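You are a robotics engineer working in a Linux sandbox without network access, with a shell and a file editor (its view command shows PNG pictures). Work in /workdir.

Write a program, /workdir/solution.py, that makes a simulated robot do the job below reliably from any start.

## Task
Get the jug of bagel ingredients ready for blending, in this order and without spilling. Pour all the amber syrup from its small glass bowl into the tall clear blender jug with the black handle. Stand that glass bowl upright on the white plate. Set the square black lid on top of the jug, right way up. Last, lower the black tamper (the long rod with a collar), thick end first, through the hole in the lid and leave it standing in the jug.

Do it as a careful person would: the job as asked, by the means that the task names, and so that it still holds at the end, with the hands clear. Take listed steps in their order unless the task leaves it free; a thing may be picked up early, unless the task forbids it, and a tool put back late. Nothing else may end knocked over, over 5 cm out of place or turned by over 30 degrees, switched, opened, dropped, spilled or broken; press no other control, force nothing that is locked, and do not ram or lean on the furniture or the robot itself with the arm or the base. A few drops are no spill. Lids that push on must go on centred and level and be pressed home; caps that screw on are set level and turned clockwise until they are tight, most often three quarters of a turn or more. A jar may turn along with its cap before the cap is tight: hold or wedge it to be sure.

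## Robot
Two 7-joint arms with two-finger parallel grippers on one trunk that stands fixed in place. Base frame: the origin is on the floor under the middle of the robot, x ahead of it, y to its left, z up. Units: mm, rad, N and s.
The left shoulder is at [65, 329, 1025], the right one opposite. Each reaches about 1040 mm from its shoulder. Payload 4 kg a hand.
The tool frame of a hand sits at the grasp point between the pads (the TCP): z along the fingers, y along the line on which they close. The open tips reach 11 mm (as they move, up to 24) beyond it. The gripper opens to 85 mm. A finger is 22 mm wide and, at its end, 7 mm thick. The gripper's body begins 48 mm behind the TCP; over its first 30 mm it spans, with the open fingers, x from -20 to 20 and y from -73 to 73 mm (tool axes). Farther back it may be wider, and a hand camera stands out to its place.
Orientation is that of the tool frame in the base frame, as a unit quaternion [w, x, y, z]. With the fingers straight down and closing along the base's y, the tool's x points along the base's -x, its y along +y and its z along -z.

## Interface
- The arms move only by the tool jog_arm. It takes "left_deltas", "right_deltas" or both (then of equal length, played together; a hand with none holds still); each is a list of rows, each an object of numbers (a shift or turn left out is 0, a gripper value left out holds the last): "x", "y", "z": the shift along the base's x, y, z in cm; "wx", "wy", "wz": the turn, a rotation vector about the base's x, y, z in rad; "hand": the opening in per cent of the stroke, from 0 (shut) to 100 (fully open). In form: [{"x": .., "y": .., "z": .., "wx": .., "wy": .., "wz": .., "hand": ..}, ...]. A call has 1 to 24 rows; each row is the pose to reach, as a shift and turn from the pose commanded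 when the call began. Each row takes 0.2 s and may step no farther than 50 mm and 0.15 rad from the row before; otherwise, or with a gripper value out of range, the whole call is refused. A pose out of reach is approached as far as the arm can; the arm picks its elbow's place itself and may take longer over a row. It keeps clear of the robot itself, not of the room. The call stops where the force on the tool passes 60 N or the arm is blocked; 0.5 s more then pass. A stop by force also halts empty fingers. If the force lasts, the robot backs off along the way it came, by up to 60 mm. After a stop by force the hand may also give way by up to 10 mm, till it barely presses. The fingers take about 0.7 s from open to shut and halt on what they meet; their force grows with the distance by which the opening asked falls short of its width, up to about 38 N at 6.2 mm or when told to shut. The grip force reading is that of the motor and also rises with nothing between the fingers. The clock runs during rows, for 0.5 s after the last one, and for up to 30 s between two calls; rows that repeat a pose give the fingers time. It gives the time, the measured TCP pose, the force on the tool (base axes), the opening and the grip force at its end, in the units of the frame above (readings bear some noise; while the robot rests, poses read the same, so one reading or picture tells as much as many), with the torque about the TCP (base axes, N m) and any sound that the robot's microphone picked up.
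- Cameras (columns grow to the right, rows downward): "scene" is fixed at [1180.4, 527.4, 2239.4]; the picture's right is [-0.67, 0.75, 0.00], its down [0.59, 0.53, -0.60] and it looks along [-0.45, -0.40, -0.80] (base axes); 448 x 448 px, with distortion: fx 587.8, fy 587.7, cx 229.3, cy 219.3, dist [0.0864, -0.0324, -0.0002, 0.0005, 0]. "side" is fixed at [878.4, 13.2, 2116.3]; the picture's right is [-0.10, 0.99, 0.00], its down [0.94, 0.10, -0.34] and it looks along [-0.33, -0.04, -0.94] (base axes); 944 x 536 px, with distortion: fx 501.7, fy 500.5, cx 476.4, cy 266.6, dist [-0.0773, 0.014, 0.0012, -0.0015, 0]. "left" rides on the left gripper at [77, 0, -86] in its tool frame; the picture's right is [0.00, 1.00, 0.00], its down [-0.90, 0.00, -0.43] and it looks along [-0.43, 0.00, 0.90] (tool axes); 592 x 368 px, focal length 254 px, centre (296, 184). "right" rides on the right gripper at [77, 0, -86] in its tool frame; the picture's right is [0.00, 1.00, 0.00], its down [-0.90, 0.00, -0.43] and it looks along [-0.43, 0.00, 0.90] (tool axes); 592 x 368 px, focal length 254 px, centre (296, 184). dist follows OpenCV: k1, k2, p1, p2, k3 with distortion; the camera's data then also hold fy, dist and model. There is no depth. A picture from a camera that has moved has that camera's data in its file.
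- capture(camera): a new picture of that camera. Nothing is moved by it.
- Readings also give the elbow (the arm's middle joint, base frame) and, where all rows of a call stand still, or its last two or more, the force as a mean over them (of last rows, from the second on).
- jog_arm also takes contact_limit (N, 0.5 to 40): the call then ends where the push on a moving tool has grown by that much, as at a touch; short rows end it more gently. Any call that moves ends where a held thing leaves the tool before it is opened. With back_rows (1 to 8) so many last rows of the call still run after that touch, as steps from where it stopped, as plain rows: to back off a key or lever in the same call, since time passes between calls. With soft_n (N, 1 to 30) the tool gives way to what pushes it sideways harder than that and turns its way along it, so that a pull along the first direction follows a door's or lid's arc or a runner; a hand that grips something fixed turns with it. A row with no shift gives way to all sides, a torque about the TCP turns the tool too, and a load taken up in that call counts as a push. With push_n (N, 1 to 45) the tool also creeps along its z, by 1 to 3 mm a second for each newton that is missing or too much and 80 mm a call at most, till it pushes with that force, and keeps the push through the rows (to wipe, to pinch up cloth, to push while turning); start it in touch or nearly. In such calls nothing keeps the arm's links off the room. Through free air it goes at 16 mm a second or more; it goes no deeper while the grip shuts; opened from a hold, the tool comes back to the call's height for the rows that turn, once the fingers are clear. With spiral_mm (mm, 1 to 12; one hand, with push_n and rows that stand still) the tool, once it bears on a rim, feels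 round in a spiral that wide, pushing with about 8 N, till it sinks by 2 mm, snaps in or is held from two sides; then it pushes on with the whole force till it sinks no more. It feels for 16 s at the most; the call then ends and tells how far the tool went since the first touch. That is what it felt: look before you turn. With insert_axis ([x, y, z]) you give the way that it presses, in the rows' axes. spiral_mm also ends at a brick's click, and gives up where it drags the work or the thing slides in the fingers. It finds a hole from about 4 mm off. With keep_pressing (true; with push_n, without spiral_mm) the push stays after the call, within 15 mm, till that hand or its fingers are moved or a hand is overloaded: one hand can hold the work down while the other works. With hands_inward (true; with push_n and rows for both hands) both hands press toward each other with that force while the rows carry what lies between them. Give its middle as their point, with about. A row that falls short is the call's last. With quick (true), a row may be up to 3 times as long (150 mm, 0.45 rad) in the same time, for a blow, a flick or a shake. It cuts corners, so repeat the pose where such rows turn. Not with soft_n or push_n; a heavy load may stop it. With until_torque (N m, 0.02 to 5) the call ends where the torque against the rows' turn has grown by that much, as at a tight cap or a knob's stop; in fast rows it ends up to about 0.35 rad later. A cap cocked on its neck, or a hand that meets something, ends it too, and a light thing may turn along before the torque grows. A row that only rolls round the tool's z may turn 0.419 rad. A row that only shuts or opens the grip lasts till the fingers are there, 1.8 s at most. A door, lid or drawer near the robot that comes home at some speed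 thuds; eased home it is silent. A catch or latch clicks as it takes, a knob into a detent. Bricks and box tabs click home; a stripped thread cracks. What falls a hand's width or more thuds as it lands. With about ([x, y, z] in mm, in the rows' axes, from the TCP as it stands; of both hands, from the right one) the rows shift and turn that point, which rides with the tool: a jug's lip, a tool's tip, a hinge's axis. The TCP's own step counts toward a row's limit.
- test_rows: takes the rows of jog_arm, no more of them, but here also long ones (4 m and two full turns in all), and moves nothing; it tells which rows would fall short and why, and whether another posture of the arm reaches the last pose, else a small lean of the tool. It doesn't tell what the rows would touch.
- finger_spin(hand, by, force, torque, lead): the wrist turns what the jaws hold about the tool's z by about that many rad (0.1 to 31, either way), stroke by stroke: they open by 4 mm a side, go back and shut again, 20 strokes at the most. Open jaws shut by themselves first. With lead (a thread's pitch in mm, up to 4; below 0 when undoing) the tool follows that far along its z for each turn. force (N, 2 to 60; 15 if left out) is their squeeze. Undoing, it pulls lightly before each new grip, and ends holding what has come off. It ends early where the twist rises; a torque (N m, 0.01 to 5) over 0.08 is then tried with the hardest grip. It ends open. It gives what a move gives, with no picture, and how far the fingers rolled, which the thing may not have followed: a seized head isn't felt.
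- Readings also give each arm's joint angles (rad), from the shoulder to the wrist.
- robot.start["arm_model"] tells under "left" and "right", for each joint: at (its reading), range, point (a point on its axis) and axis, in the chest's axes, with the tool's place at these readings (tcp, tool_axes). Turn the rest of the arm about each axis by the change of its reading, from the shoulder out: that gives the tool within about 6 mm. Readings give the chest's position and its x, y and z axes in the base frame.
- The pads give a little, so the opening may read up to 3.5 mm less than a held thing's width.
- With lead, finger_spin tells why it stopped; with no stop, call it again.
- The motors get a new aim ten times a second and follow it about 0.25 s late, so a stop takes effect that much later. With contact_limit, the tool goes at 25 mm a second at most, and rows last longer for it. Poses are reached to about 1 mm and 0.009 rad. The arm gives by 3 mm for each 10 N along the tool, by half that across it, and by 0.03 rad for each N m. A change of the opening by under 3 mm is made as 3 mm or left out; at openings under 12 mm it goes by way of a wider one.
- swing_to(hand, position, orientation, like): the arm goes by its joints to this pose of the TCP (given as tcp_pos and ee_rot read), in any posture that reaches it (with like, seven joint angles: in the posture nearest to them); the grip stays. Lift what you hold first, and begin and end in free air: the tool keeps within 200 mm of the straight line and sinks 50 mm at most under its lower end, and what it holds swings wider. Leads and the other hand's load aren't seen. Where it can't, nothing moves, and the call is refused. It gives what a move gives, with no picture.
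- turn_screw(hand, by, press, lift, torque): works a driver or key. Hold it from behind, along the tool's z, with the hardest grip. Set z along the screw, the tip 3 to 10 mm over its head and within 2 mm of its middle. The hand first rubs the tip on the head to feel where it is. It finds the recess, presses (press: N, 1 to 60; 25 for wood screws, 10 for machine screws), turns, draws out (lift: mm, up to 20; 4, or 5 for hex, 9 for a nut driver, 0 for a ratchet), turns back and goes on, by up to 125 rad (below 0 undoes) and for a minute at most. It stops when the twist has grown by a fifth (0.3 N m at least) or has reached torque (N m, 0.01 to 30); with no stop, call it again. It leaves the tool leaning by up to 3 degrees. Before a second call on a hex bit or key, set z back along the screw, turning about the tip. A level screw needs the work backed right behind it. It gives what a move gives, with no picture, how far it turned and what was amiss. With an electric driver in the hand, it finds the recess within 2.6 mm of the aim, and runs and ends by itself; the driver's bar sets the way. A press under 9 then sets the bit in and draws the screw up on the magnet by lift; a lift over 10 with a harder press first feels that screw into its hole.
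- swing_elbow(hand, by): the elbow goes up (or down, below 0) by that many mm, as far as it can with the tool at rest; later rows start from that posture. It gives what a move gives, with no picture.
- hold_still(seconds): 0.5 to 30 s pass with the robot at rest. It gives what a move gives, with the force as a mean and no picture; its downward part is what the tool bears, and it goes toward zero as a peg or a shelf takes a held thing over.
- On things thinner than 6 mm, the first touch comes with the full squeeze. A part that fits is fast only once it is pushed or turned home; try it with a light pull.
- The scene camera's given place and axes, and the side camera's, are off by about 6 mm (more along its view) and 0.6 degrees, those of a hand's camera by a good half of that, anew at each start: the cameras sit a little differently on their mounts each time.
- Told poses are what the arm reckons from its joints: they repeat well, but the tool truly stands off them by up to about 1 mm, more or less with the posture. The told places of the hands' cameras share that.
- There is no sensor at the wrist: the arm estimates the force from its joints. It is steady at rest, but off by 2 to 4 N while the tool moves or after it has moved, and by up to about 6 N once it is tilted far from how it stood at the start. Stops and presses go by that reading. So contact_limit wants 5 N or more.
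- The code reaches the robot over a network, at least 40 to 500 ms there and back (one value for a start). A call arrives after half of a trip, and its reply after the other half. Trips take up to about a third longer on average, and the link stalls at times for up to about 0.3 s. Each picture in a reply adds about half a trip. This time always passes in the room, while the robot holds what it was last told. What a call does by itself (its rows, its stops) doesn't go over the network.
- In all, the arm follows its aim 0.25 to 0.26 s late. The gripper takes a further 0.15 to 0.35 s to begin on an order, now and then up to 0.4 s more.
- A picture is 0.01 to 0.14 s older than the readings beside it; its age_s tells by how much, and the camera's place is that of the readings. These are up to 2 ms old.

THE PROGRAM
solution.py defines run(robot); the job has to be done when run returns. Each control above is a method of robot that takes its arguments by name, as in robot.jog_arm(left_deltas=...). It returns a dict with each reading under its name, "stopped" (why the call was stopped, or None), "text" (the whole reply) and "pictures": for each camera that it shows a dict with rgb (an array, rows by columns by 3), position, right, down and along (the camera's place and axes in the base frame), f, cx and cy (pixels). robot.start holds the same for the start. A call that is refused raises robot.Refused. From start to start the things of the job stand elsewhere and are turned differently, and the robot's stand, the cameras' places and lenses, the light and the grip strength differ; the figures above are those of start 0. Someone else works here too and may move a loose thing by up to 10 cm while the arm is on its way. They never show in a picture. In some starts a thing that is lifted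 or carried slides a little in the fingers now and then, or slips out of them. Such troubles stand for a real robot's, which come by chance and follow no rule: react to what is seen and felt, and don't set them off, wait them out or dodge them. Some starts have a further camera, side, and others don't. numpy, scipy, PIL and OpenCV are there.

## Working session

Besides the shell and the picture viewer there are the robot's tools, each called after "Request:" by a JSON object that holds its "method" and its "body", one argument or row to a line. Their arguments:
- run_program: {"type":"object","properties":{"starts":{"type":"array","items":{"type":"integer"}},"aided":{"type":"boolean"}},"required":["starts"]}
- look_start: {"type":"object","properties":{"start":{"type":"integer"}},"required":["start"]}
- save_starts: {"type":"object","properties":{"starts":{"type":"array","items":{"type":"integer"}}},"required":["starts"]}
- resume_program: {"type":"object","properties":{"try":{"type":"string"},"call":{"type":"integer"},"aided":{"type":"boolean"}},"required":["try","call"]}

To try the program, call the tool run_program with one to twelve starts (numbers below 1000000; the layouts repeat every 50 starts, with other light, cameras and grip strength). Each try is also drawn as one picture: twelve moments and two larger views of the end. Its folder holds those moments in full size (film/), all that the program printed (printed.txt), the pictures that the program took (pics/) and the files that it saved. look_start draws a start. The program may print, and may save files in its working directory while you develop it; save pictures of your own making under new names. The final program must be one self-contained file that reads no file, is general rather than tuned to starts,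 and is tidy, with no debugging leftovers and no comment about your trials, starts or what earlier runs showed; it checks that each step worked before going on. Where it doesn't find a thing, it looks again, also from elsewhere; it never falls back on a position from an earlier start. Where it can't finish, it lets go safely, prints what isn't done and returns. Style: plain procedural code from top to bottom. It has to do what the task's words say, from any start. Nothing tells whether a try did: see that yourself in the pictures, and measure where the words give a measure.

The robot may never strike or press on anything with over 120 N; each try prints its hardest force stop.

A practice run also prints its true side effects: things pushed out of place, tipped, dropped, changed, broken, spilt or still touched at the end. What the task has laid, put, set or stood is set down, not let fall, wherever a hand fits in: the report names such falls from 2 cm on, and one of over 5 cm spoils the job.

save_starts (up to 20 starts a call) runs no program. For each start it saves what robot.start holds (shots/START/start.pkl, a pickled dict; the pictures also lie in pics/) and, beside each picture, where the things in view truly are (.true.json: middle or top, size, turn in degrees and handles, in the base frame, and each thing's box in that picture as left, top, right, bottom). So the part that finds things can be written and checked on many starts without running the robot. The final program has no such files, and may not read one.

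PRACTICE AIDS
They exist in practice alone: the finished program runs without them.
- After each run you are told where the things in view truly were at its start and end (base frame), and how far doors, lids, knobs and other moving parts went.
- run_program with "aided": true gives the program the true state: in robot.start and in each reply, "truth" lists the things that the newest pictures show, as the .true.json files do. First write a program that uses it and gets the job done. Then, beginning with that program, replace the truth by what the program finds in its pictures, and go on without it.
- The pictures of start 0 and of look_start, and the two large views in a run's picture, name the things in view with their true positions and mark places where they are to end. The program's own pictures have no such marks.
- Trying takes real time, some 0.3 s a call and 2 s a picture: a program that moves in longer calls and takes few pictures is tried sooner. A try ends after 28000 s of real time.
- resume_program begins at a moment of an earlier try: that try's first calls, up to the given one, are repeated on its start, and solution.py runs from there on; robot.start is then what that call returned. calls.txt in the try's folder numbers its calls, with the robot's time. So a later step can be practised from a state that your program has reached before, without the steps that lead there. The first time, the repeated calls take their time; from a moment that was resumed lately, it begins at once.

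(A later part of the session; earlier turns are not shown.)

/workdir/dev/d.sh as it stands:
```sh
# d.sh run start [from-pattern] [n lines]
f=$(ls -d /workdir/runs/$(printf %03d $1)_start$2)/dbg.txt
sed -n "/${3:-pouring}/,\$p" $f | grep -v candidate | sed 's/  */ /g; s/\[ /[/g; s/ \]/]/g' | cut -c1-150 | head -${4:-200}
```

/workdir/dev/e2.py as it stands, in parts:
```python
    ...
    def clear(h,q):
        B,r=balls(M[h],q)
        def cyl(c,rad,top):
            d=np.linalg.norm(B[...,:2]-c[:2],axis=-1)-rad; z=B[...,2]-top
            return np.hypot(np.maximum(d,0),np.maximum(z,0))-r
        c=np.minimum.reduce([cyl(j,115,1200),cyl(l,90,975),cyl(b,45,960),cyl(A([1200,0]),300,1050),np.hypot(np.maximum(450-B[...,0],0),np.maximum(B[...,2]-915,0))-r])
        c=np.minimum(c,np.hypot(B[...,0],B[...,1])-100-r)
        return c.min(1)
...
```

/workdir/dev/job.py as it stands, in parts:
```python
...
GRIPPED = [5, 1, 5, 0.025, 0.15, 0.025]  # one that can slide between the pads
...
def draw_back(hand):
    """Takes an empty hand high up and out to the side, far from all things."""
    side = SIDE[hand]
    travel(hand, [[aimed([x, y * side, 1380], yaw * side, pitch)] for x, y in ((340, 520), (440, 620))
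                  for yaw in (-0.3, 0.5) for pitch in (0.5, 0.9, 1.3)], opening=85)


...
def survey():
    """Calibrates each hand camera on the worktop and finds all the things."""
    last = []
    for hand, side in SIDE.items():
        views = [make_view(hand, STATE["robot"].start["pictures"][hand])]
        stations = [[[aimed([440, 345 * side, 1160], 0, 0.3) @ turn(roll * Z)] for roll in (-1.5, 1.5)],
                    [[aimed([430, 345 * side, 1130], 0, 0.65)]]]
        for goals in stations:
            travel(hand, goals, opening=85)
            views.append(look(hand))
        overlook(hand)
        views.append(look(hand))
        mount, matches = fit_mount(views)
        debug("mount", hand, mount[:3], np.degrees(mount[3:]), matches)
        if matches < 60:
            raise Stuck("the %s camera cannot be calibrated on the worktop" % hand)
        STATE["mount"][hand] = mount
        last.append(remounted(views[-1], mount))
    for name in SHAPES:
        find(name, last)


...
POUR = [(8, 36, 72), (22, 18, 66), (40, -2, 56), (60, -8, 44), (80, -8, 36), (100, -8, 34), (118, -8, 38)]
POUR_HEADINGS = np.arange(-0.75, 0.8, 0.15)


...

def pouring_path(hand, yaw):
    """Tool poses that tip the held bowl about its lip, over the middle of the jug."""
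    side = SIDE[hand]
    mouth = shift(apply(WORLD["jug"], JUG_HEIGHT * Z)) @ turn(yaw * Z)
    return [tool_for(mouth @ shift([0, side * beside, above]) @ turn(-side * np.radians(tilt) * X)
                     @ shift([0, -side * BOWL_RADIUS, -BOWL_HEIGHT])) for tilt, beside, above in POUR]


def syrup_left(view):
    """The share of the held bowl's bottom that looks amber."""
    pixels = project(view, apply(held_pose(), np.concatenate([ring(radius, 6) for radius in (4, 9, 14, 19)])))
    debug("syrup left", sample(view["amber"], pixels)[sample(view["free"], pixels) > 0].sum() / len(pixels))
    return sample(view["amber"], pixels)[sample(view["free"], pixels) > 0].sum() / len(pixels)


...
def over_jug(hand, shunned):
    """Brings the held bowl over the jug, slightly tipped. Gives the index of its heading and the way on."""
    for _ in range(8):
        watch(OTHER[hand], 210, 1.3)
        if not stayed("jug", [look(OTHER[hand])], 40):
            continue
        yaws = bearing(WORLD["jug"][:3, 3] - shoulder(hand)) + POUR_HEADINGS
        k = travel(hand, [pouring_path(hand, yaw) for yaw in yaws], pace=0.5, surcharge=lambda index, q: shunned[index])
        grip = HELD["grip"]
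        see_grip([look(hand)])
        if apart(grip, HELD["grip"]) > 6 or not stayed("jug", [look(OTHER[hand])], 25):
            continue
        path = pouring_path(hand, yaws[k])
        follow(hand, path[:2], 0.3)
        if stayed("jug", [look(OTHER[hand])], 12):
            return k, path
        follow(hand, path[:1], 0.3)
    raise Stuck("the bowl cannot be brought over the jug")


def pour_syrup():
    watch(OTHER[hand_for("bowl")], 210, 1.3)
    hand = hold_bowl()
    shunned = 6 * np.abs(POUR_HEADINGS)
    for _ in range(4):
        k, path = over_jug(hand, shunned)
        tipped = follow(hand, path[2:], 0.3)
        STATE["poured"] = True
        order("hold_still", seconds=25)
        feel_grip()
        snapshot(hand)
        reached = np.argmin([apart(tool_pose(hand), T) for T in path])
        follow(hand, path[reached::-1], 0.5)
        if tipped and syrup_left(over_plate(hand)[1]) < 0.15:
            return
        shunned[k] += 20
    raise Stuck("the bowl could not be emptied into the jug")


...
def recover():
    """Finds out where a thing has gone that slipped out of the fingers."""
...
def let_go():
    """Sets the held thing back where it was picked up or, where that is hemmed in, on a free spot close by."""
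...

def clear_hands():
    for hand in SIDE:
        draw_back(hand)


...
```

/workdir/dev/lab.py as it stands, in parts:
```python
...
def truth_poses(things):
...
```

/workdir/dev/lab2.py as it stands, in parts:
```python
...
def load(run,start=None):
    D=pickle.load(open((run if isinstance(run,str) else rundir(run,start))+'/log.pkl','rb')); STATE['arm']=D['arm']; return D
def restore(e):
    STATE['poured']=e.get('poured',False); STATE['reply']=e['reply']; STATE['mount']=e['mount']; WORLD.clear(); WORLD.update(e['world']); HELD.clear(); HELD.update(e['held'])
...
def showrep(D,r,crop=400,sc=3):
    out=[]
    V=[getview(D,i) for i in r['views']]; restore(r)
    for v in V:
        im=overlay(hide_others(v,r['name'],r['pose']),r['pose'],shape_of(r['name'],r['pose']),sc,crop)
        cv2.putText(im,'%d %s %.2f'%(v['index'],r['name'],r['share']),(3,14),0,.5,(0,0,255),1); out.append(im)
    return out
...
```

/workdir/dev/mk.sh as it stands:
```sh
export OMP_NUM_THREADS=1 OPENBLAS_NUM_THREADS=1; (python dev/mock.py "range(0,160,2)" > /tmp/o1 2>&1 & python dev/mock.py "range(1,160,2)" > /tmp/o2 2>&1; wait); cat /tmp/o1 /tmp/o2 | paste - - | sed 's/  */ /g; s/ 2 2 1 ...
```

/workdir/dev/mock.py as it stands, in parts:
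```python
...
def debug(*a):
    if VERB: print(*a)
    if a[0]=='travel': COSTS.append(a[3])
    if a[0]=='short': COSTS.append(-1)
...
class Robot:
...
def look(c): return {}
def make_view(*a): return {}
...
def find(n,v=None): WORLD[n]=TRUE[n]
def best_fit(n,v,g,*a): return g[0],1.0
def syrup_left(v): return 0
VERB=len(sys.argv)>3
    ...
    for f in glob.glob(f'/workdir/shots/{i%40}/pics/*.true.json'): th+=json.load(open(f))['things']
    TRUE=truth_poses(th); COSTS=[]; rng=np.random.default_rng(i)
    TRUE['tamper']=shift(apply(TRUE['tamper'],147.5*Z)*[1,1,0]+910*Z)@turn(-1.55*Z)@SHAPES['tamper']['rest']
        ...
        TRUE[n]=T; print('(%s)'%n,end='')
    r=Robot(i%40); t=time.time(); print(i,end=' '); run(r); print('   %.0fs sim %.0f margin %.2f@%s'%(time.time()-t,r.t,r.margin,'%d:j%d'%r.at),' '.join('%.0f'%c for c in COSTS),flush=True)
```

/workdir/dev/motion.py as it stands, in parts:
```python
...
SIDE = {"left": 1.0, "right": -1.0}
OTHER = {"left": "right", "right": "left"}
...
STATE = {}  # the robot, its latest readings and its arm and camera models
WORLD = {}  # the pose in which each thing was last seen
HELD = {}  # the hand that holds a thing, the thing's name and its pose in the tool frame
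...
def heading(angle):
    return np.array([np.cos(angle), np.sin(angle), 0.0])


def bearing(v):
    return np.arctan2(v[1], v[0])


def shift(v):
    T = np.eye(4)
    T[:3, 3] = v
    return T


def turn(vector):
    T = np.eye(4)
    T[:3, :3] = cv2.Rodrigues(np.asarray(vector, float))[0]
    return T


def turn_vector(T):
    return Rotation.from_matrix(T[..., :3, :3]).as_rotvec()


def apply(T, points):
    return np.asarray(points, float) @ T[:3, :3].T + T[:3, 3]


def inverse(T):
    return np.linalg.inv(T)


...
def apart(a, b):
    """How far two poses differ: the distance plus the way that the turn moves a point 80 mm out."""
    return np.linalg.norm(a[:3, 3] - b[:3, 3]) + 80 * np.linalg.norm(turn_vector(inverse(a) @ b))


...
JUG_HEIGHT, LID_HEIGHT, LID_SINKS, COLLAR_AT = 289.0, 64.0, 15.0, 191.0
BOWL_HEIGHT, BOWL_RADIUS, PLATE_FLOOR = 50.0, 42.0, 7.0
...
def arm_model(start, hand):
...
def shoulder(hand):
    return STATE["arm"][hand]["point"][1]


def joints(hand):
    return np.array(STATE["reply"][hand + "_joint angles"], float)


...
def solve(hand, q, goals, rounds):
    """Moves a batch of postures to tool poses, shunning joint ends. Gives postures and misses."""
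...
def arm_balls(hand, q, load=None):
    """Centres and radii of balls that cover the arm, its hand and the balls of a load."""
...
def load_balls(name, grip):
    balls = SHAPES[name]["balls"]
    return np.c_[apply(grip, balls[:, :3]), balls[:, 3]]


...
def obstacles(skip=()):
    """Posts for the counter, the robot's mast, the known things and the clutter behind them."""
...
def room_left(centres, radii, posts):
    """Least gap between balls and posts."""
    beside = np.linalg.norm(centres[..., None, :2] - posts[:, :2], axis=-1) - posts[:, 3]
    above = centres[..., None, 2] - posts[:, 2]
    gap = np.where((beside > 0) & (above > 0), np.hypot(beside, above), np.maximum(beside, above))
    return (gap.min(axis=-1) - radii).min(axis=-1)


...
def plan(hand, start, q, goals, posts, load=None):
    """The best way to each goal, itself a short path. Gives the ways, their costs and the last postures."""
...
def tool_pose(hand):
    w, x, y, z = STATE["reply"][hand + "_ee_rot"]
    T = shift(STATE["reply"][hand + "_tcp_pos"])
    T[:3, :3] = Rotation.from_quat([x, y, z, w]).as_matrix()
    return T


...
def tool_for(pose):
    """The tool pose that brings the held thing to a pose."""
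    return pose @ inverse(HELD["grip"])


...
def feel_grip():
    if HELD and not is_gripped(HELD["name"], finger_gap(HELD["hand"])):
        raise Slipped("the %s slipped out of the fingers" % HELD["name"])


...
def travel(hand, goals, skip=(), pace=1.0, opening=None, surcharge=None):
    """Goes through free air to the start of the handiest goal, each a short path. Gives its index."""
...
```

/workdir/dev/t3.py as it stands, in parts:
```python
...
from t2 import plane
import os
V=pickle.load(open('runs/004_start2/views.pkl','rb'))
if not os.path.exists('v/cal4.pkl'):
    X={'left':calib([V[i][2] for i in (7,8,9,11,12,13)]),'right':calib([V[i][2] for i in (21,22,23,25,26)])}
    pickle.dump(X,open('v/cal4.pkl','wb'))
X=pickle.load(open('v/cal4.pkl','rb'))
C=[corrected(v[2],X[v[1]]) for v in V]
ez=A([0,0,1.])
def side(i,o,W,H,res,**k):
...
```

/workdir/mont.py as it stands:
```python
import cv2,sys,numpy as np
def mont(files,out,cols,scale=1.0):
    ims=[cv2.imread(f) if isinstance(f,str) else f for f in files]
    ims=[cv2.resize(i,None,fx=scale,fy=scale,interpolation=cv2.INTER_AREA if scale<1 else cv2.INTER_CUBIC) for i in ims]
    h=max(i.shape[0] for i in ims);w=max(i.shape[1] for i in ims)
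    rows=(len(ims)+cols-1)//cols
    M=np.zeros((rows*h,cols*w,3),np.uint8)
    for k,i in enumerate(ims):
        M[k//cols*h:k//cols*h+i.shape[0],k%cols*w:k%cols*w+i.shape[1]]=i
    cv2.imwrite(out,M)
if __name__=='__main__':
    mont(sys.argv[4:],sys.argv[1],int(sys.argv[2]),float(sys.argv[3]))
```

View /workdir/runs/024_start67/film.png

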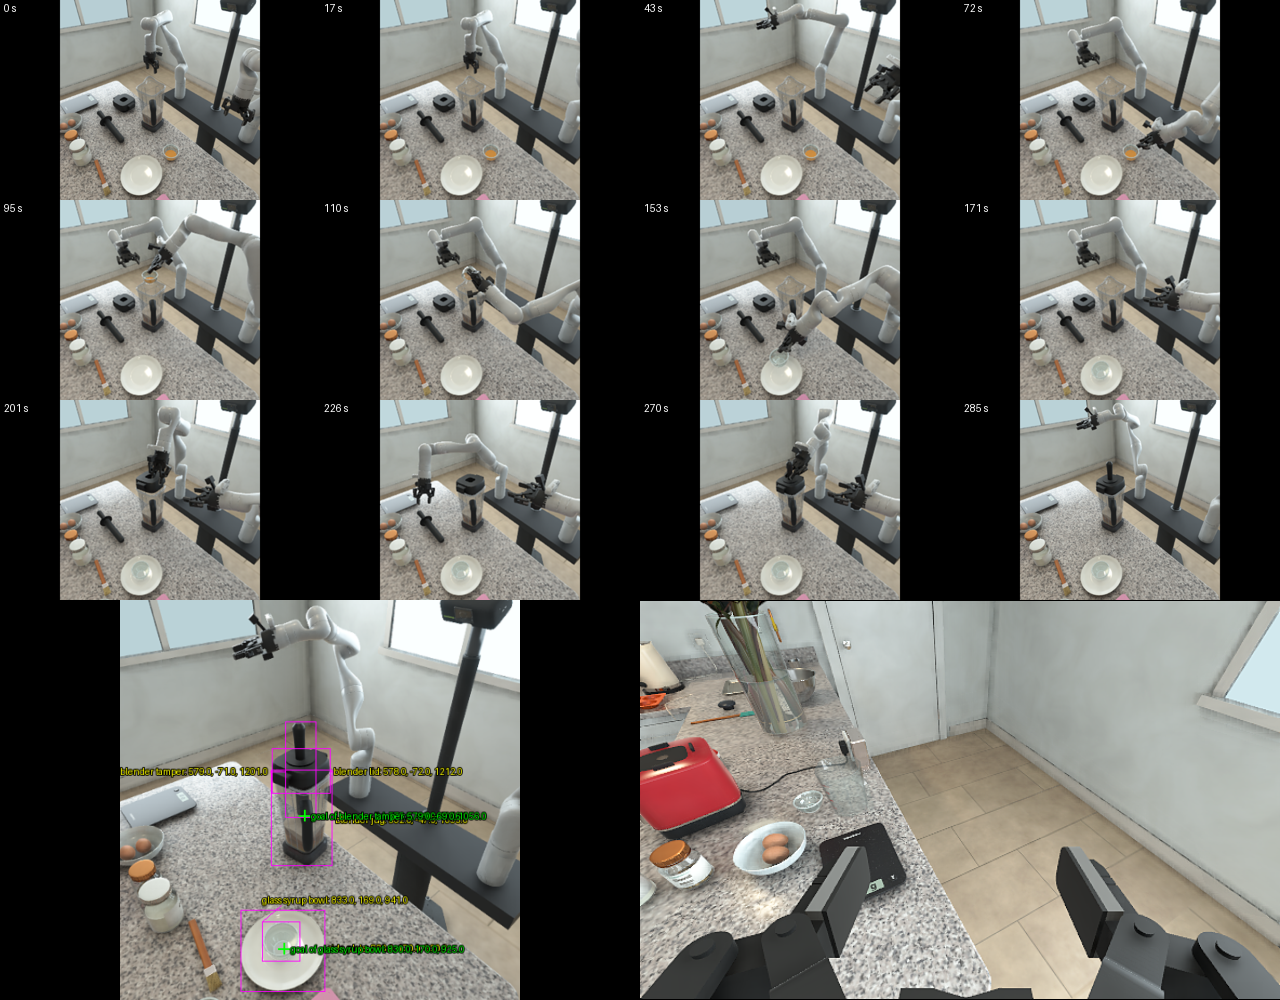

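```bash
cd /workdir && bash dev/d.sh 24 52 "finding" 48; cat dev/rep.py
```

```text
 0.0 #0 == finding the things
 0.0 #0 travel left 0 1.7 1 2 [440. 345. 1160.]
 3.9 #2 travel left 0 2.1 1 1 [430. 345. 1130.]
 8.3 #4 travel left 0 1.0 3 3 [420. 310. 1280.]
 11.1 #5 overlook left [-0.42 -0.27 0.01 1.6 -0.59 1.35 0.93]
 11.1 #6 mount left [2.45 -2.22 4.96] [0.19 -0.02 0.42] 696
 11.1 #6 travel right 1 1.6 1 2 [440. -345. 1160.]
 17.5 #8 travel right 0 2.1 1 1 [430. -345. 1130.]
 21.9 #10 travel right 0 1.0 3 3 [420. -310. 1280.]
 24.7 #11 overlook right [-0.43 -0.27 0.01 1.6 -0.59 1.35 0.93]
 24.7 #12 mount right [-0.6 1.54 -5.75] [0.5 0.31 0.1] 341
 24.7 #12 jug [580. -25. 1055.] 0.79 [3, 7] 
 24.7 #12 found jug [565.06 -45.04 910.] 0.79
 24.7 #12 lid [586. -289. 942.] 0.91 [3, 7] 
 24.7 #12 found lid [585.58 -289.36 910.] 0.91
 24.7 #12 tamper [803. -207. 944.] 0.83 [3, 7] 
 24.7 #12 found tamper [803.38 -206.57 910.] 0.83
 24.7 #12 bowl [607. 293. 935.] 1.00 [3, 7] 
 24.7 #12 found bowl [607.05 293.13 910.] 1.0
 24.7 #12 plate [830. 167. 920.] 0.99 [3, 7] 
 24.7 #12 found plate [829.93 167.45 910.] 0.99
 24.7 #12 == pouring the syrup
 24.7 #12 travel right 4 3.1 7 8 [448.26 -274.52 1228.12]
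 47.0 #13 travel left 3 1.8 9 10 [519.04 325.39 1041.97]
 50.0 #15 bowl [607. 294. 935.] 1.00 [8] 
 52.4 #17 bowl [607. 294. 935.] 1.00 [9] 
 59.6 #20 gripped bowl 7.5 35.5
 61.8 #22 bowl [606. 291. 994.] 0.93 [10] 
 61.8 #23 jug [578. -24. 1055.] 0.61 [11] 
 61.8 #23 jug [578. -24. 1054.] 0.61 [11] 
 61.8 #23 jug [550. -67. 1055.] 0.25 [11] 
 61.8 #23 jug [627. -45. 1054.] 0.00 [11] 
 61.8 #23 jug [553. 10. 1054.] 0.00 [11] 
 61.8 #23 travel left 4 10.9 10 11 [529.23 -69.8 1285.24]
 71.9 #26 bowl [557. -51. 1253.] 1.00 [12] 
 71.9 #27 jug [578. -24. 1055.] 0.61 [13] 
 71.9 #27 jug [578. -24. 1054.] 0.61 [13] 
 71.9 #27 jug [550. -65. 1055.] 0.28 [13] 
 71.9 #27 jug [646. -34. 1054.] 0.28 [13] 
 71.9 #27 jug [545. -63. 1054.] 0.22 [13] 
 76.5 #29 jug [578. -24. 1055.] 0.59 [14] 
 76.5 #29 jug [578. -24. 1054.] 0.59 [14] 
 76.5 #29 jug [550. -66. 1055.] 0.25 [14] 
 76.5 #29 jug [646. -34. 1054.] 0.30 [14] 
 76.5 #29 jug [545. -63. 1054.] 0.22 [14] 
 123.8 #35 travel left 0 5.9 16 32 [794.78 155.77 1069.27]
 132.1 #38 bowl [830. 167. 1043.] 0.93 [16] 
 132.1 #38 plate [829. 167. 920.] 1.00 [16] 
# rep.py cols crop run/start/name:view,name:view ... 
exec(open('/workdir/dev/lab2.py').read())
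crop=int(sys.argv[2]); ims=[]
for a in sys.argv[3:]:
  run,start,ks=a.split('/'); D=load(int(run),start)
  for k in ks.split(','):
    n,i=k.split(':'); i=int(i)
    if n=='raw':
        im=D['log'][i]['pic']['rgb'][...,::-1]; f=crop/max(im.shape); ims.append(cv2.resize(im,None,fx=f,fy=f,interpolation=cv2.INTER_AREA)); continue
    r=[r for r in D['reports'] if r['name']==n and i in r['views']][-1]
    ims.append(showrep(D,r,crop)[r['views'].index(i)])
mont(ims,'/workdir/v/a.png',int(sys.argv[1]))
```

```bash
cd /workdir && python - <<'E'
exec(open('/workdir/dev/lab2.py').read())
D=load(24,52); ims=[]
for i in (11,14):
    r=[r for r in D['reports'] if r['name']=='jug' and i in r['views']][0]
    ims+=showrep(D,r,450)
mont(ims,'/workdir/v/a.png',2)
E
```

```text
(no output)
```

View /workdir/v/a.png

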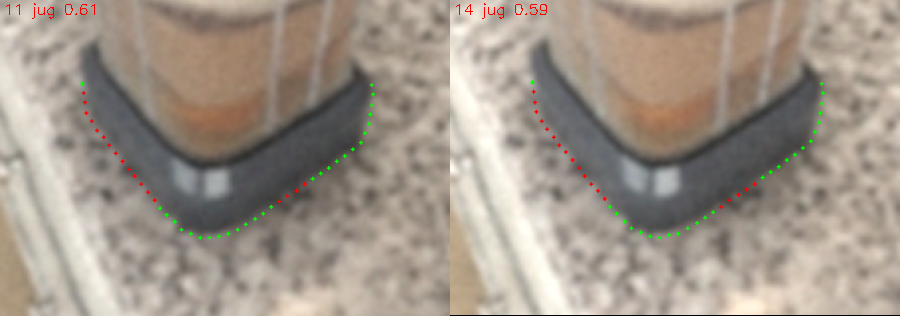

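Request:
{"method": "run_program", "body": {
  "starts": [69,70,71,72,73,74,75,76,77,78,79,80]
}}

```text
start 69: the program ran to its end; ended at 87 s after 36 calls; force stops 0; side effects: none; picture: runs/025_start69/film.png
truly, at the start (base frame, mm): glass syrup bowl middle [669.0, 197.0, 935.0], turned 102.0 degrees; blender jug middle [625.0, -73.0, 1055.0], turned -98.0 degrees; side plate middle [830.0, 170.0, 920.0], turned -90.0 degrees; blender lid middle [572.0, -318.0, 942.0], turned -40.0 degrees; blender tamper middle [805.0, -207.0, 944.0], turned -142.0 degrees
truly, at the end (base frame, mm): glass syrup bowl middle [671.0, 197.0, 935.0], turned 70.0 degrees; blender jug middle [625.0, -73.0, 1055.0], turned -98.0 degrees; side plate middle [830.0, 170.0, 920.0], turned -90.0 degrees; blender lid middle [572.0, -318.0, 942.0], turned -40.0 degrees; blender tamper middle [805.0, -207.0, 944.0], turned -142.0 degrees; pink ring mould middle [900.0, 444.0, 923.0], turned -90.0 degrees; pastry brush middle [979.0, 46.0, 914.0], turned 82.0 degrees; glass onion flake bowl middle [1040.0, 200.0, 929.0], turned -90.0 degrees
truly, parts that move: baking unit top drawer slides from 0 (shut) to 380 (open) mm: 0 at the start, 0 to 0 on the way, 0 at the end
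Not done: pouring the syrup, standing the bowl on the plate, setting the lid on the jug, lowering the tamper through the lid, drawing the hands well back (the left arm finds no clear way).

start 70: the program ran to its end; ended at 258 s after 111 calls; force stops 0; side effects: none; picture: runs/025_start70/film.png
truly, at the start (base frame, mm): glass syrup bowl middle [704.0, 389.0, 935.0], turned -150.0 degrees; blender jug middle [576.0, -58.0, 1055.0], turned -53.0 degrees; side plate middle [830.0, 170.0, 920.0], turned -90.0 degrees; blender lid middle [609.0, -371.0, 942.0], turned -136.0 degrees; blender tamper middle [805.0, -207.0, 944.0], turned -142.0 degrees
truly, at the end (base frame, mm): glass syrup bowl middle [833.0, 171.0, 941.0], turned -172.0 degrees; blender jug middle [576.0, -59.0, 1055.0], turned -53.0 degrees; side plate middle [830.0, 170.0, 920.0], turned -90.0 degrees; blender lid middle [600.0, -59.0, 1212.0], turned -143.0 degrees; blender tamper middle [601.0, -62.0, 1202.0], turned -36.0 degrees
truly, parts that move: baking unit top drawer slides from 0 (shut) to 380 (open) mm: 0 at the start, 0 to 0 on the way, 0 at the end; kitchen scale tare button slides from 0 (shut) to 2 (open) mm: -0 at the start, -0 to -0 on the way, -0 at the end
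Done.

start 71: the program ran to its end; ended at 232 s after 107 calls; force stops 0; side effects: none; picture: runs/025_start71/film.png
truly, at the start (base frame, mm): glass syrup bowl middle [571.0, 267.0, 935.0], turned 114.0 degrees; blender jug middle [617.0, 52.0, 1055.0], turned 157.0 degrees; side plate middle [880.0, 220.0, 920.0], turned -90.0 degrees; blender lid middle [690.0, -272.0, 942.0], turned -1.0 degrees; blender tamper middle [855.0, -157.0, 944.0], turned -142.0 degrees
truly, at the end (base frame, mm): glass syrup bowl middle [882.0, 219.0, 941.0], turned 142.0 degrees; blender jug middle [617.0, 53.0, 1055.0], turned 157.0 degrees; side plate middle [880.0, 220.0, 920.0], turned -90.0 degrees; blender lid middle [595.0, 41.0, 1212.0], turned 66.0 degrees; blender tamper middle [594.0, 42.0, 1201.0], turned -8.0 degrees
truly, parts that move: baking unit top drawer slides from 0 (shut) to 380 (open) mm: 0 at the start, 0 to 0 on the way, 0 at the end; kitchen scale tare button slides from 0 (shut) to 2 (open) mm: -0 at the start, -0 to -0 on the way, -0 at the end
Done.

start 72: the program ran to its end; ended at 238 s after 108 calls; force stops 0; side effects: none; picture: runs/025_start72/film.png
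truly, at the start (base frame, mm): glass syrup bowl middle [553.0, 252.0, 935.0], turned -161.0 degrees; blender jug middle [552.0, -70.0, 1055.0], turned -77.0 degrees; side plate middle [830.0, 170.0, 920.0], turned -90.0 degrees; blender lid middle [589.0, -317.0, 942.0], turned 121.0 degrees; blender tamper middle [805.0, -207.0, 944.0], turned -142.0 degrees
truly, at the end (base frame, mm): glass syrup bowl middle [831.0, 168.0, 941.0], turned -121.0 degrees; blender jug middle [552.0, -70.0, 1055.0], turned -77.0 degrees; side plate middle [830.0, 170.0, 920.0], turned -90.0 degrees; blender lid middle [575.0, -81.0, 1212.0], turned -168.0 degrees; blender tamper middle [575.0, -84.0, 1201.0], turned -36.0 degrees
truly, parts that move: baking unit top drawer slides from 0 (shut) to 380 (open) mm: 0 at the start, 0 to 0 on the way, 0 at the end; kitchen scale tare button slides from 0 (shut) to 2 (open) mm: -0 at the start, -0 to -0 on the way, -0 at the end
Done.

start 73: the program ran to its end; ended at 257 s after 114 calls; force stops 0; side effects: none; picture: runs/025_start73/film.png
truly, at the start (base frame, mm): glass syrup bowl middle [565.0, 109.0, 935.0], turned -52.0 degrees; blender jug middle [561.0, -77.0, 1055.0], turned -11.0 degrees; side plate middle [830.0, 170.0, 920.0], turned -90.0 degrees; blender lid middle [584.0, -295.0, 942.0], turned -60.0 degrees; blender tamper middle [805.0, -207.0, 944.0], turned -142.0 degrees
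truly, at the end (base frame, mm): glass syrup bowl middle [831.0, 167.0, 941.0], turned -16.0 degrees; blender jug middle [562.0, -77.0, 1055.0], turned -10.0 degrees; side plate middle [830.0, 170.0, 920.0], turned -90.0 degrees; blender lid middle [581.0, -65.0, 1211.0], turned -11.0 degrees; blender tamper middle [583.0, -65.0, 1201.0], turned -34.0 degrees
truly, parts that move: baking unit top drawer slides from 0 (shut) to 380 (open) mm: 0 at the start, 0 to 0 on the way, 0 at the end; kitchen scale tare button slides from 0 (shut) to 2 (open) mm: -0 at the start, -0 to -0 on the way, -0 at the end
Done.

start 74: the program ran to its end; ended at 254 s after 106 calls; force stops 0; side effects: none; picture: runs/025_start74/film.png
truly, at the start (base frame, mm): glass syrup bowl middle [543.0, 250.0, 935.0], turned -2.0 degrees; blender jug middle [563.0, -37.0, 1055.0], turned -122.0 degrees; side plate middle [830.0, 170.0, 920.0], turned -90.0 degrees; blender lid middle [644.0, -396.0, 942.0], turned 178.0 degrees; blender tamper middle [805.0, -207.0, 944.0], turned -142.0 degrees
truly, at the end (base frame, mm): glass syrup bowl middle [830.0, 168.0, 941.0], turned 17.0 degrees; blender jug middle [563.0, -37.0, 1055.0], turned -122.0 degrees; side plate middle [830.0, 170.0, 920.0], turned -90.0 degrees; blender lid middle [568.0, -59.0, 1211.0], turned -122.0 degrees; blender tamper middle [568.0, -63.0, 1201.0], turned -15.0 degrees
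truly, parts that move: baking unit top drawer slides from 0 (shut) to 380 (open) mm: 0 at the start, 0 to 0 on the way, 0 at the end; kitchen scale tare button slides from 0 (shut) to 2 (open) mm: -0 at the start, -0 to -0 on the way, -0 at the end
Done.

start 75: the program ran to its end; ended at 227 s after 104 calls; force stops 0; side effects: none; picture: runs/025_start75/film.png
truly, at the start (base frame, mm): glass syrup bowl middle [473.0, 342.0, 935.0], turned -106.0 degrees; blender jug middle [524.0, -29.0, 1055.0], turned -61.0 degrees; side plate middle [780.0, 170.0, 920.0], turned -90.0 degrees; blender lid middle [590.0, -336.0, 942.0], turned 170.0 degrees; blender tamper middle [755.0, -207.0, 944.0], turned -142.0 degrees
truly, at the end (base frame, mm): glass syrup bowl middle [780.0, 167.0, 941.0], turned -104.0 degrees; blender jug middle [524.0, -29.0, 1055.0], turned -61.0 degrees; side plate middle [780.0, 170.0, 920.0], turned -90.0 degrees; blender lid middle [549.0, -33.0, 1212.0], turned -152.0 degrees; blender tamper middle [549.0, -37.0, 1202.0], turned -18.0 degrees
truly, parts that move: baking unit top drawer slides from 0 (shut) to 380 (open) mm: 0 at the start, 0 to 0 on the way, 0 at the end; kitchen scale tare button slides from 0 (shut) to 2 (open) mm: -0 at the start, -0 to -0 on the way, -0 at the end
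Done.

start 76: the program ran to its end; ended at 287 s after 111 calls; force stops 0; side effects: none; picture: runs/025_start76/film.png
truly, at the start (base frame, mm): glass syrup bowl middle [522.0, 259.0, 935.0], turned 155.0 degrees; blender jug middle [529.0, -135.0, 1055.0], turned -27.0 degrees; side plate middle [780.0, 120.0, 920.0], turned -90.0 degrees; blender lid middle [597.0, -442.0, 942.0], turned -90.0 degrees; blender tamper middle [755.0, -257.0, 944.0], turned -142.0 degrees
truly, at the end (base frame, mm): glass syrup bowl middle [781.0, 118.0, 941.0], turned 171.0 degrees; blender jug middle [529.0, -135.0, 1055.0], turned -27.0 degrees; side plate middle [780.0, 120.0, 920.0], turned -90.0 degrees; blender lid middle [555.0, -130.0, 1212.0], turned 62.0 degrees; blender tamper middle [552.0, -130.0, 1201.0], turned -56.0 degrees
truly, parts that move: kitchen scale tare button slides from 0 (shut) to 2 (open) mm: -0 at the start, -0 to -0 on the way, -0 at the end
Done.

start 77: the program ran to its end; ended at 261 s after 109 calls; force stops 0; side effects: none; picture: runs/025_start77/film.png
truly, at the start (base frame, mm): glass syrup bowl middle [542.0, 367.0, 935.0], turned 63.0 degrees; blender jug middle [544.0, -33.0, 1055.0], turned 57.0 degrees; side plate middle [780.0, 220.0, 920.0], turned -90.0 degrees; blender lid middle [534.0, -336.0, 942.0], turned -131.0 degrees; blender tamper middle [755.0, -157.0, 944.0], turned -142.0 degrees
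truly, at the end (base frame, mm): glass syrup bowl middle [780.0, 218.0, 941.0], turned 52.0 degrees; blender jug middle [544.0, -33.0, 1055.0], turned 57.0 degrees; side plate middle [780.0, 220.0, 920.0], turned -90.0 degrees; blender lid middle [537.0, -6.0, 1212.0], turned -123.0 degrees; blender tamper middle [537.0, -7.0, 1202.0], turned -16.0 degrees
truly, parts that move: kitchen scale tare button slides from 0 (shut) to 2 (open) mm: -0 at the start, -0 to -0 on the way, -0 at the end
Done.

start 78: the program ran to its end; ended at 236 s after 110 calls; force stops 0; side effects: none; picture: runs/025_start78/film.png
truly, at the start (base frame, mm): glass syrup bowl middle [498.0, 347.0, 935.0], turned -112.0 degrees; blender jug middle [579.0, 60.0, 1055.0], turned 67.0 degrees; side plate middle [780.0, 320.0, 920.0], turned -90.0 degrees; blender lid middle [553.0, -204.0, 942.0], turned 11.0 degrees; blender tamper middle [755.0, -57.0, 944.0], turned -142.0 degrees; kitchen scale tare button middle [724.0, -475.0, 929.0], slid to -0.0 (shut 0.0, open 2.0)
truly, at the end (base frame, mm): glass syrup bowl middle [784.0, 323.0, 941.0], turned -48.0 degrees; blender jug middle [580.0, 60.0, 1055.0], turned 67.0 degrees; side plate middle [780.0, 320.0, 920.0], turned -90.0 degrees; blender lid middle [572.0, 81.0, 1211.0], turned 66.0 degrees; blender tamper middle [571.0, 87.0, 1201.0], turned 11.0 degrees
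truly, parts that move: kitchen scale tare button slides from 0 (shut) to 2 (open) mm: -0 at the start, -0 to -0 on the way, -0 at the end; baking unit top drawer slides from 0 (shut) to 380 (open) mm: 0 at the start, 0 to 0 on the way, 0 at the end
Done.

start 79: the program ran to its end; ended at 263 s after 107 calls; force stops 0; side effects: none; picture: runs/025_start79/film.png
truly, at the start (base frame, mm): glass syrup bowl middle [720.0, 370.0, 935.0], turned 83.0 degrees; blender jug middle [547.0, -21.0, 1055.0], turned -95.0 degrees; side plate middle [830.0, 170.0, 920.0], turned -90.0 degrees; blender lid middle [588.0, -350.0, 942.0], turned 109.0 degrees; blender tamper middle [805.0, -207.0, 944.0], turned -142.0 degrees
truly, at the end (base frame, mm): glass syrup bowl middle [833.0, 167.0, 941.0], turned 52.0 degrees; blender jug middle [546.0, -22.0, 1055.0], turned -95.0 degrees; side plate middle [830.0, 170.0, 920.0], turned -90.0 degrees; blender lid middle [564.0, -38.0, 1212.0], turned 175.0 degrees; blender tamper middle [564.0, -39.0, 1202.0], turned -32.0 degrees
truly, parts that move: baking unit top drawer slides from 0 (shut) to 380 (open) mm: 0 at the start, 0 to 0 on the way, 0 at the end; kitchen scale tare button slides from 0 (shut) to 2 (open) mm: -0 at the start, -0 to -0 on the way, -0 at the end
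Done.

start 80: the program ran to its end; ended at 247 s after 111 calls; force stops 0; side effects: none; picture: runs/025_start80/film.png
truly, at the start (base frame, mm): glass syrup bowl middle [549.0, 104.0, 935.0], turned -148.0 degrees; blender jug middle [561.0, -126.0, 1055.0], turned 70.0 degrees; side plate middle [780.0, 120.0, 920.0], turned -90.0 degrees; blender lid middle [560.0, -345.0, 942.0], turned -4.0 degrees; blender tamper middle [755.0, -257.0, 944.0], turned -142.0 degrees
truly, at the end (base frame, mm): glass syrup bowl middle [783.0, 121.0, 941.0], turned -80.0 degrees; blender jug middle [561.0, -126.0, 1055.0], turned 70.0 degrees; side plate middle [780.0, 120.0, 920.0], turned -90.0 degrees; blender lid middle [548.0, -105.0, 1212.0], turned -21.0 degrees; blender tamper middle [551.0, -103.0, 1201.0], turned -38.0 degrees
truly, parts that move: kitchen scale tare button slides from 0 (shut) to 2 (open) mm: -0 at the start, -0 to -0 on the way, -0 at the end
Done.
```

```bash
cd /workdir && bash dev/d.sh 25 69 "found jug" 40; echo; bash dev/d.sh 19 19 "pouring" 12 2>/dev/null || bash dev/d.sh 18 19 "pouring" 12; ls -d runs/*_start19; python dev/an.py 25
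```

```text
 22.3 #12 found jug [640.22 -92.48 910.] 0.87
 22.3 #12 lid [574. -317. 942.] 0.91 [3, 7] 
 22.3 #12 found lid [573.71 -317.47 910.] 0.91
 22.3 #12 tamper [808. -205. 944.] 0.87 [3, 7] 
 22.3 #12 found tamper [807.52 -204.65 910.] 0.87
 22.3 #12 bowl [669. 197. 935.] 0.99 [3, 7] 
 22.3 #12 found bowl [668.58 197.26 910.] 0.99
 22.3 #12 plate [829. 170. 920.] 0.95 [3, 7] 
 22.3 #12 found plate [829.49 170.3 910.] 0.95
 22.3 #12 == pouring the syrup
 22.3 #12 travel right 4 3.1 7 8 [523.43 -321.95 1228.12]
 42.4 #13 travel left 3 1.6 8 10 [580.57 229.52 1041.97]
 45.2 #15 bowl [668. 196. 935.] 1.00 [8] 
 47.2 #17 bowl [667. 197. 935.] 1.00 [9] 
 53.5 #20 gripped bowl 7.3 44.3
 55.5 #22 bowl [666. 194. 994.] 1.00 [10] 
 55.5 #23 jug [627. -74. 1054.] 0.81 [11] 
 55.5 #23 travel left 4 11.0 5 11 [606.77 -120.46 1285.4]
 63.9 #26 bowl [640. -105. 1251.] 1.00 [12] 
 63.9 #27 jug [626. -74. 1054.] 0.85 [13] 
 63.9 #27 travel left 5 144.2 0 11 [610.03 -124.54 1288.77]
 63.9 #27 travel left 12 11.4 7 16 [628.17 203.87 1016.55]
 73.1 #30 bowl [668. 193. 983.] 0.95 [14] 
 81.9 #33 >> jog_arm ['stopped in row 13 (lef: the force on the tool changed by as much as']
 83.1 #34 short left stopped in row 13 [4.57 -1.8 -7.68]
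 83.1 #34 lowered 1.41 [0.2, 3.4, 1.9]
 87.4 #36 end, cpu 23

runs/010_start19
runs/018_start19
025_start69 ju 0.81/0.0 li 0.91/0.0 ta 0.87/0.0 bo 0.95/0.0 pl 0.95/0.0 7.3/44
025_start70 ju 0.86/0.0 li 0.89/0.0 ta 0.75/0.0 bo 0.88/0.0 pl 0.80/0.0 7.6/24 27.6/24 28.4/24
025_start71 ju 0.86/0.0 li 0.62/0.0 ta 0.83/0.0 bo 0.93/0.0 pl 0.98/0.0 7.2/41 26.0/41 28.4/40
025_start72 ju 0.86/0.0 li 0.84/0.0 ta 0.75/0.0 bo 0.94/0.0 pl 0.99/0.0 7.6/35 26.8/30 28.4/35
025_start73 ju 0.84/0.0 li 0.55/0.0 ta 0.66/0.0 bo 0.95/0.0 pl 0.98/0.0 7.2/40 26.0/36 28.9/41
025_start74 ju 0.00/0.0 li 0.50/0.0 ta 0.79/0.0 bo 0.93/0.0 pl 0.95/0.0 7.6/39 26.4/35 28.4/38
      66.5 #27 jug [554. -92. 1055.] 0.11 [13]
      66.5 #27 jug [510. -18. 1054.] 0.00 [13]
      66.5 #27 jug [592. -56. 1055.] 0.53 [13]
      70.5 #29 jug [554. -91. 1055.] 0.10 [14]
      70.5 #29 jug [510. -18. 1054.] 0.00 [14]
      70.5 #29 jug [592. -56. 1055.] 0.51 [14]
      213.5 #88 lid [567. -59. 1212.] 0.50 [34]
      219.4 #91 lid [567. -59. 1212.] 0.50 [35, 36]
      222.3 #94 lid [567. -60. 1212.] 0.53 [37, 38]
025_start75 ju 0.87/0.0 li 0.85/0.0 ta 0.74/0.0 bo 0.81/0.0 pl 0.97/0.0 7.6/28 27.2/24 28.8/29
025_start76 ju 0.88/0.0 li 0.57/0.0 ta 0.75/0.0 bo 0.88/0.0 pl 0.95/0.0 7.1/42 26.0/38 28.4/41
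025_start77 ju 0.76/0.0 li 0.53/0.0 ta 0.72/0.0 bo 0.80/0.0 pl 0.88/0.0 7.4/25 28.5/20 28.9/24
      222.5 #93 lid [537. -8. 1216.] 0.53 [36]
      233.3 #99 lid [537. -8. 1216.] 0.53 [39, 40]
025_start78 ju 0.70/0.0 li 0.68/0.0 ta 0.75/0.0 bo 0.89/0.0 pl 0.96/0.0 7.6/35 26.4/30 28.8/35
025_start79 ju 0.88/0.0 li 0.72/0.0 ta 0.72/0.0 bo 0.80/0.0 pl 0.85/0.0 7.7/39 26.4/36 28.4/39
025_start80 ju 0.70/0.0 li 0.80/0.0 ta 0.74/0.0 bo 0.88/0.0 pl 0.98/0.0 7.6/35 26.4/35 28.3/36
```

```bash
cd /workdir && cat > dev/t20.py <<'E'
exec(open('/workdir/dev/lab2.py').read())
def why(hand,goals,skip=()):
    load_=load_balls(HELD['name'],HELD['grip']) if HELD.get('hand')==hand else None
    posts=obstacles(skip); q=joints(hand)
    w,c,qq=plan(hand,tool_pose(hand),q,goals,posts,load_)
    lo,hi=STATE['arm'][hand]['range'].T; others,orad=arm_balls(OTHER[hand],joints(OTHER[hand])[None])
    for way,goal,cc in zip(w,goals,c):
        p=q[None]; o=[]
        for k,T in enumerate([*way,*goal[1:]]):
            p,miss=solve(hand,p,T[None],4); ce,ra=arm_balls(hand,p,load_); m=np.minimum(p-lo,hi-p)[0]
            g=[room_left(ce,ra,posts[j:j+1])[0] for j in range(len(posts))]; b=(np.linalg.norm(ce[:,4:,None]-others[0,4:],axis=-1)-orad[4:]-ra[4:,None]).min()-30
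            j=int(np.argmin(g)); bi=int(np.argmin([room_left(ce[:,i:i+1],ra[i:i+1],posts[j:j+1])[0] for i in range(len(ra))]))
            if miss>4 or min(g)<6 or b<6 or m.min()<0.03: o.append('%d:%s'%(k,'j%d'%(m.argmin()+1) if m.min()<0.03 else 'miss' if miss>4 else 'arm(%.0f)'%b if b<6 else 'post%d/b%d(%.0f)'%(j,bi,min(g))))
        print('  ',round(cc),o[:7])
if __name__=='__main__':
    D=load(25,69)
    for idx in (11,13):
        r=[r for r in D['reports'] if r['name']=='jug' and idx in r['views']][0]; restore(r)
        hand='left'; print(HELD['grip'][:3,3],np.degrees(turn_vector(HELD['grip'])),joints(hand),tool_pose('right')[:3,3])
        yaws = bearing(WORLD["jug"][:3, 3] - shoulder(hand)) + POUR_HEADINGS
        why(hand,[pouring_path(hand, yaw) for yaw in yaws])
        g=HELD['grip'] if idx==11 else (print('slide',(inverse(g)@HELD['grip'])[:3,3],np.degrees(turn_vector(HELD['grip']@inverse(g))),apart(g,HELD['grip'])))
E
python dev/t20.py
```

```text
[-34.7  -31.94  46.25] [160.9   -2.82  64.57] [-0.09  0.38 -0.14  1.76 -0.88  0.58  1.56] [ 523.5 -321.5 1228.1]
   149 ['24:j4', '25:j4', '26:j4', '27:j4', '28:j4', '29:j4']
   147 ['24:j4', '25:j4', '26:j4', '27:j4', '28:j4', '29:j4']
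   143 ['25:j4', '26:j4', '27:j4', '28:j4']
   10 []
   10 []
   11 []
   12 []
   14 []
   133 ['23:j4']
   144 ['23:j4', '24:j4']
   147 ['22:j4', '23:j4', '24:j4']
[-28.31 -31.5   54.69] [164.87  -2.24  51.66] [ 0.6   0.51 -0.1   0.68 -0.03  1.2   0.08] [ 523.6 -321.5 1228. ]
   156 ['22:j4', '23:j4', '24:j4', '25:j4', '26:j4', '27:j4', '28:j4']
   154 ['22:j4', '23:j4', '24:j4', '25:j4', '26:j4', '27:j4', '28:j4']
   152 ['23:j4', '24:j4', '25:j4', '26:j4', '27:j4', '28:j4', '29:j4']
   150 ['23:j4', '24:j4', '25:j4', '26:j4', '27:j4', '28:j4']
   146 ['23:j4', '24:j4', '25:j4', '26:j4']
   144 ['23:j4', '24:j4', '25:j4']
   145 ['22:j4', '23:j4', '24:j4']
   146 ['22:j4', '23:j4', '24:j4']
   149 ['21:j4', '22:j4', '23:j4', '24:j4']
   150 ['22:j4', '23:j4', '24:j4', '25:miss']
   153 ['20:j4', '21:j4', '22:j4', '23:j4', '24:j4', '25:j4']
slide [10.45 -0.1  -1.71] [-0.39  8.93 -0.31] 23.081086862398926
```

```bash
cd /workdir && python - <<'E'
p='dev/job.py'; s=open(p).read()
s=s.replace('''POUR_HEADINGS = np.arange(-0.75, 0.8, 0.15)
''','''# Ways to pour: the hand's heading off the line from its shoulder, and how much it spares the arm's reach.
POUR_WAYS = [(yaw, sparing) for sparing in (0, 1) for yaw in np.arange(-0.75, 0.8, 0.15)]
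''')
a=s.index('def pouring_path('); b=s.index('def syrup_left(')
s=s[:a]+'''def pouring_path(hand, yaw, sparing):
    """Tool poses that tip the held bowl about its lip, over the middle of the jug or a little nearer."""
    side, towards = SIDE[hand], bearing(WORLD["jug"][:3, 3] - shoulder(hand))
    mouth = shift(apply(WORLD["jug"], JUG_HEIGHT * Z) - 15 * sparing * heading(towards)) @ turn((towards + yaw) * Z)
    return [tool_for(mouth @ shift([0, side * beside, above]) @ turn(-0.15 * sparing * Y)
                     @ turn(-side * np.radians(tilt) * X) @ shift([0, -side * BOWL_RADIUS, -BOWL_HEIGHT]))
            for tilt, beside, above in POUR]


'''+s[b:]
s=s.replace('''        yaws = bearing(WORLD["jug"][:3, 3] - shoulder(hand)) + POUR_HEADINGS
        k = travel(hand, [pouring_path(hand, yaw) for yaw in yaws], pace=0.5, surcharge=lambda index, q: shunned[index])
''','''        k = travel(hand, [pouring_path(hand, *way) for way in POUR_WAYS], pace=0.5,
                   surcharge=lambda index, q: shunned[index])
''')
s=s.replace("path = pouring_path(hand, yaws[k])","path = pouring_path(hand, *POUR_WAYS[k])")
s=s.replace("Gives the index of its heading and the way on.","Gives the index of the way to pour and its path.")
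s=s.replace("shunned = 6 * np.abs(POUR_HEADINGS)","shunned = np.abs(POUR_WAYS) @ [6, 4]")
s=s.replace('''        views = [make_view(hand, STATE["robot"].start["pictures"][hand])]
''','''        STATE["mount"].pop(hand, None)
        views = [look(hand)]
''')
a=s.index('def clear_hands():')
s=s[:a]+'''def free_hand():
    """Sets a held thing down, or looks for it if it has slipped out. Tells whether the job can go on."""
    try:
        with suppress(Slipped):
            if HELD:
                feel_grip()
                let_go()
        if HELD:
            recover()
    except (Stuck, STATE["robot"].Refused) as trouble:
        print("Giving up: %s." % trouble)
        return False
    return True


def clear_hands():
    for hand in SIDE:
        draw_back(hand)


def run(robot):
    STATE.update(robot=robot, reply=robot.start, mount={}, poured=False,
                 arm={hand: arm_model(robot.start, hand) for hand in SIDE})
    WORLD.clear()
    HELD.clear()
    steps = [(survey, "finding the things"), (pour_syrup, "pouring the syrup"),
             (stand_bowl, "standing the bowl on the plate"), (fit_lid, "setting the lid on the jug"),
             (insert_tamper, "lowering the tamper through the lid"), (clear_hands, "drawing the hands well back")]
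    for _ in range(6):
        try:
            while steps:
                debug("==", steps[0][1])
                steps[0][0]()
                steps.pop(0)
            print("Done.")
            return
        except (Stuck, robot.Refused) as trouble:
            debug("SLIP or setback", trouble)
            print("Setback in %s: %s." % (steps[0][1], trouble))
        if not free_hand():
            break
    print("Not done: %s." % ", ".join(words for _, words in steps))
'''
open(p,'w').write(s)
p='dev/t20.py'; s=open(p).read()
s=s.replace('''        yaws = bearing(WORLD["jug"][:3, 3] - shoulder(hand)) + POUR_HEADINGS
        why(hand,[pouring_path(hand, yaw) for yaw in yaws])''','''        why(hand,[pouring_path(hand, *w) for w in POUR_WAYS[11:]])''')
open(p,'w').write(s)
p='dev/mock.py'; s=open(p).read()
s=s.replace("def best_fit(n,v,g,*a): return g[0],1.0","""import os
SLIDE=float(os.environ.get('SLIDE',0)); SEEN={}
def best_fit(n,v,g,frame,spread):
    if spread is GRIPPED:
        SEEN[n]=SEEN.get(n,0)+1
        if SLIDE and SEEN[n]==2:
            T=tool_pose(HELD['hand']); return T@turn(SLIDE*{'bowl':1,'lid':rng.choice([-.7,.7]),'tamper':rng.choice([-.8,.8])}[n]*Y)@shift(4*Z)@HELD['grip'],1.0
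    return g[0],1.0""")
s=s.replace("TRUE=truth_poses(th); COSTS=[];","TRUE=truth_poses(th); COSTS=[]; SEEN.clear();")
s=s.replace("r=Robot(i%40); t=time.time(); print(i,end=' '); run(r);","""r=Robot(i%40); t=time.time(); print(i,end=' ')
    import io,contextlib; buf=io.StringIO()
    with contextlib.redirect_stdout(sys.stdout if VERB else buf): run(r)
    print(buf.getvalue().replace('\\n',' '));""").replace("; print('   %.0fs sim","\n    print('   %.0fs sim")
open(p,'w').write(s)
E
python dev/t20.py; nproc; SLIDE=0.17 python dev/mock.py "[19]"
```

```text
[-34.7  -31.94  46.25] [160.9   -2.82  64.57] [-0.09  0.38 -0.14  1.76 -0.88  0.58  1.56] [ 523.5 -321.5 1228.1]
   146 ['25:j4', '26:j4', '27:j4', '28:j4', '29:j4']
   142 ['27:j4', '28:j4', '29:j4']
   11 []
   11 []
   11 []
   12 []
   13 []
   14 []
   18 []
   16 []
   133 ['23:j4']
[-28.31 -31.5   54.69] [164.87  -2.24  51.66] [ 0.6   0.51 -0.1   0.68 -0.03  1.2   0.08] [ 523.6 -321.5 1228. ]
   147 ['24:j4', '25:j4', '26:j4', '27:j4', '28:j4', '29:j4']
   145 ['25:j4', '26:j4', '27:j4', '28:j4', '29:j4']
   143 ['26:j4', '27:j4', '28:j4', '29:j4']
   11 []
   10 []
   11 []
   11 []
   12 []
   17 []
   143 ['23:j4']
   147 ['22:j4', '23:j4', '24:j4']
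slide [10.45 -0.1  -1.71] [-0.39  8.93 -0.31] 23.081086862398926
2
19 Setback in standing the bowl on the plate: the bowl does not come to rest on the plate. Giving up: there is no free spot for the bowl. Not done: standing the bowl on the plate, setting the lid on the jug, lowering the tamper through the lid, drawing the hands well back. 
   16s sim 144 margin 0.33@1:j6 2 2 1 2 2 1 3 2 11 14 5 3 3 3 3 3 9 9 111 114 9 9 9 115 115 113 9 119 115 115 9 9
```

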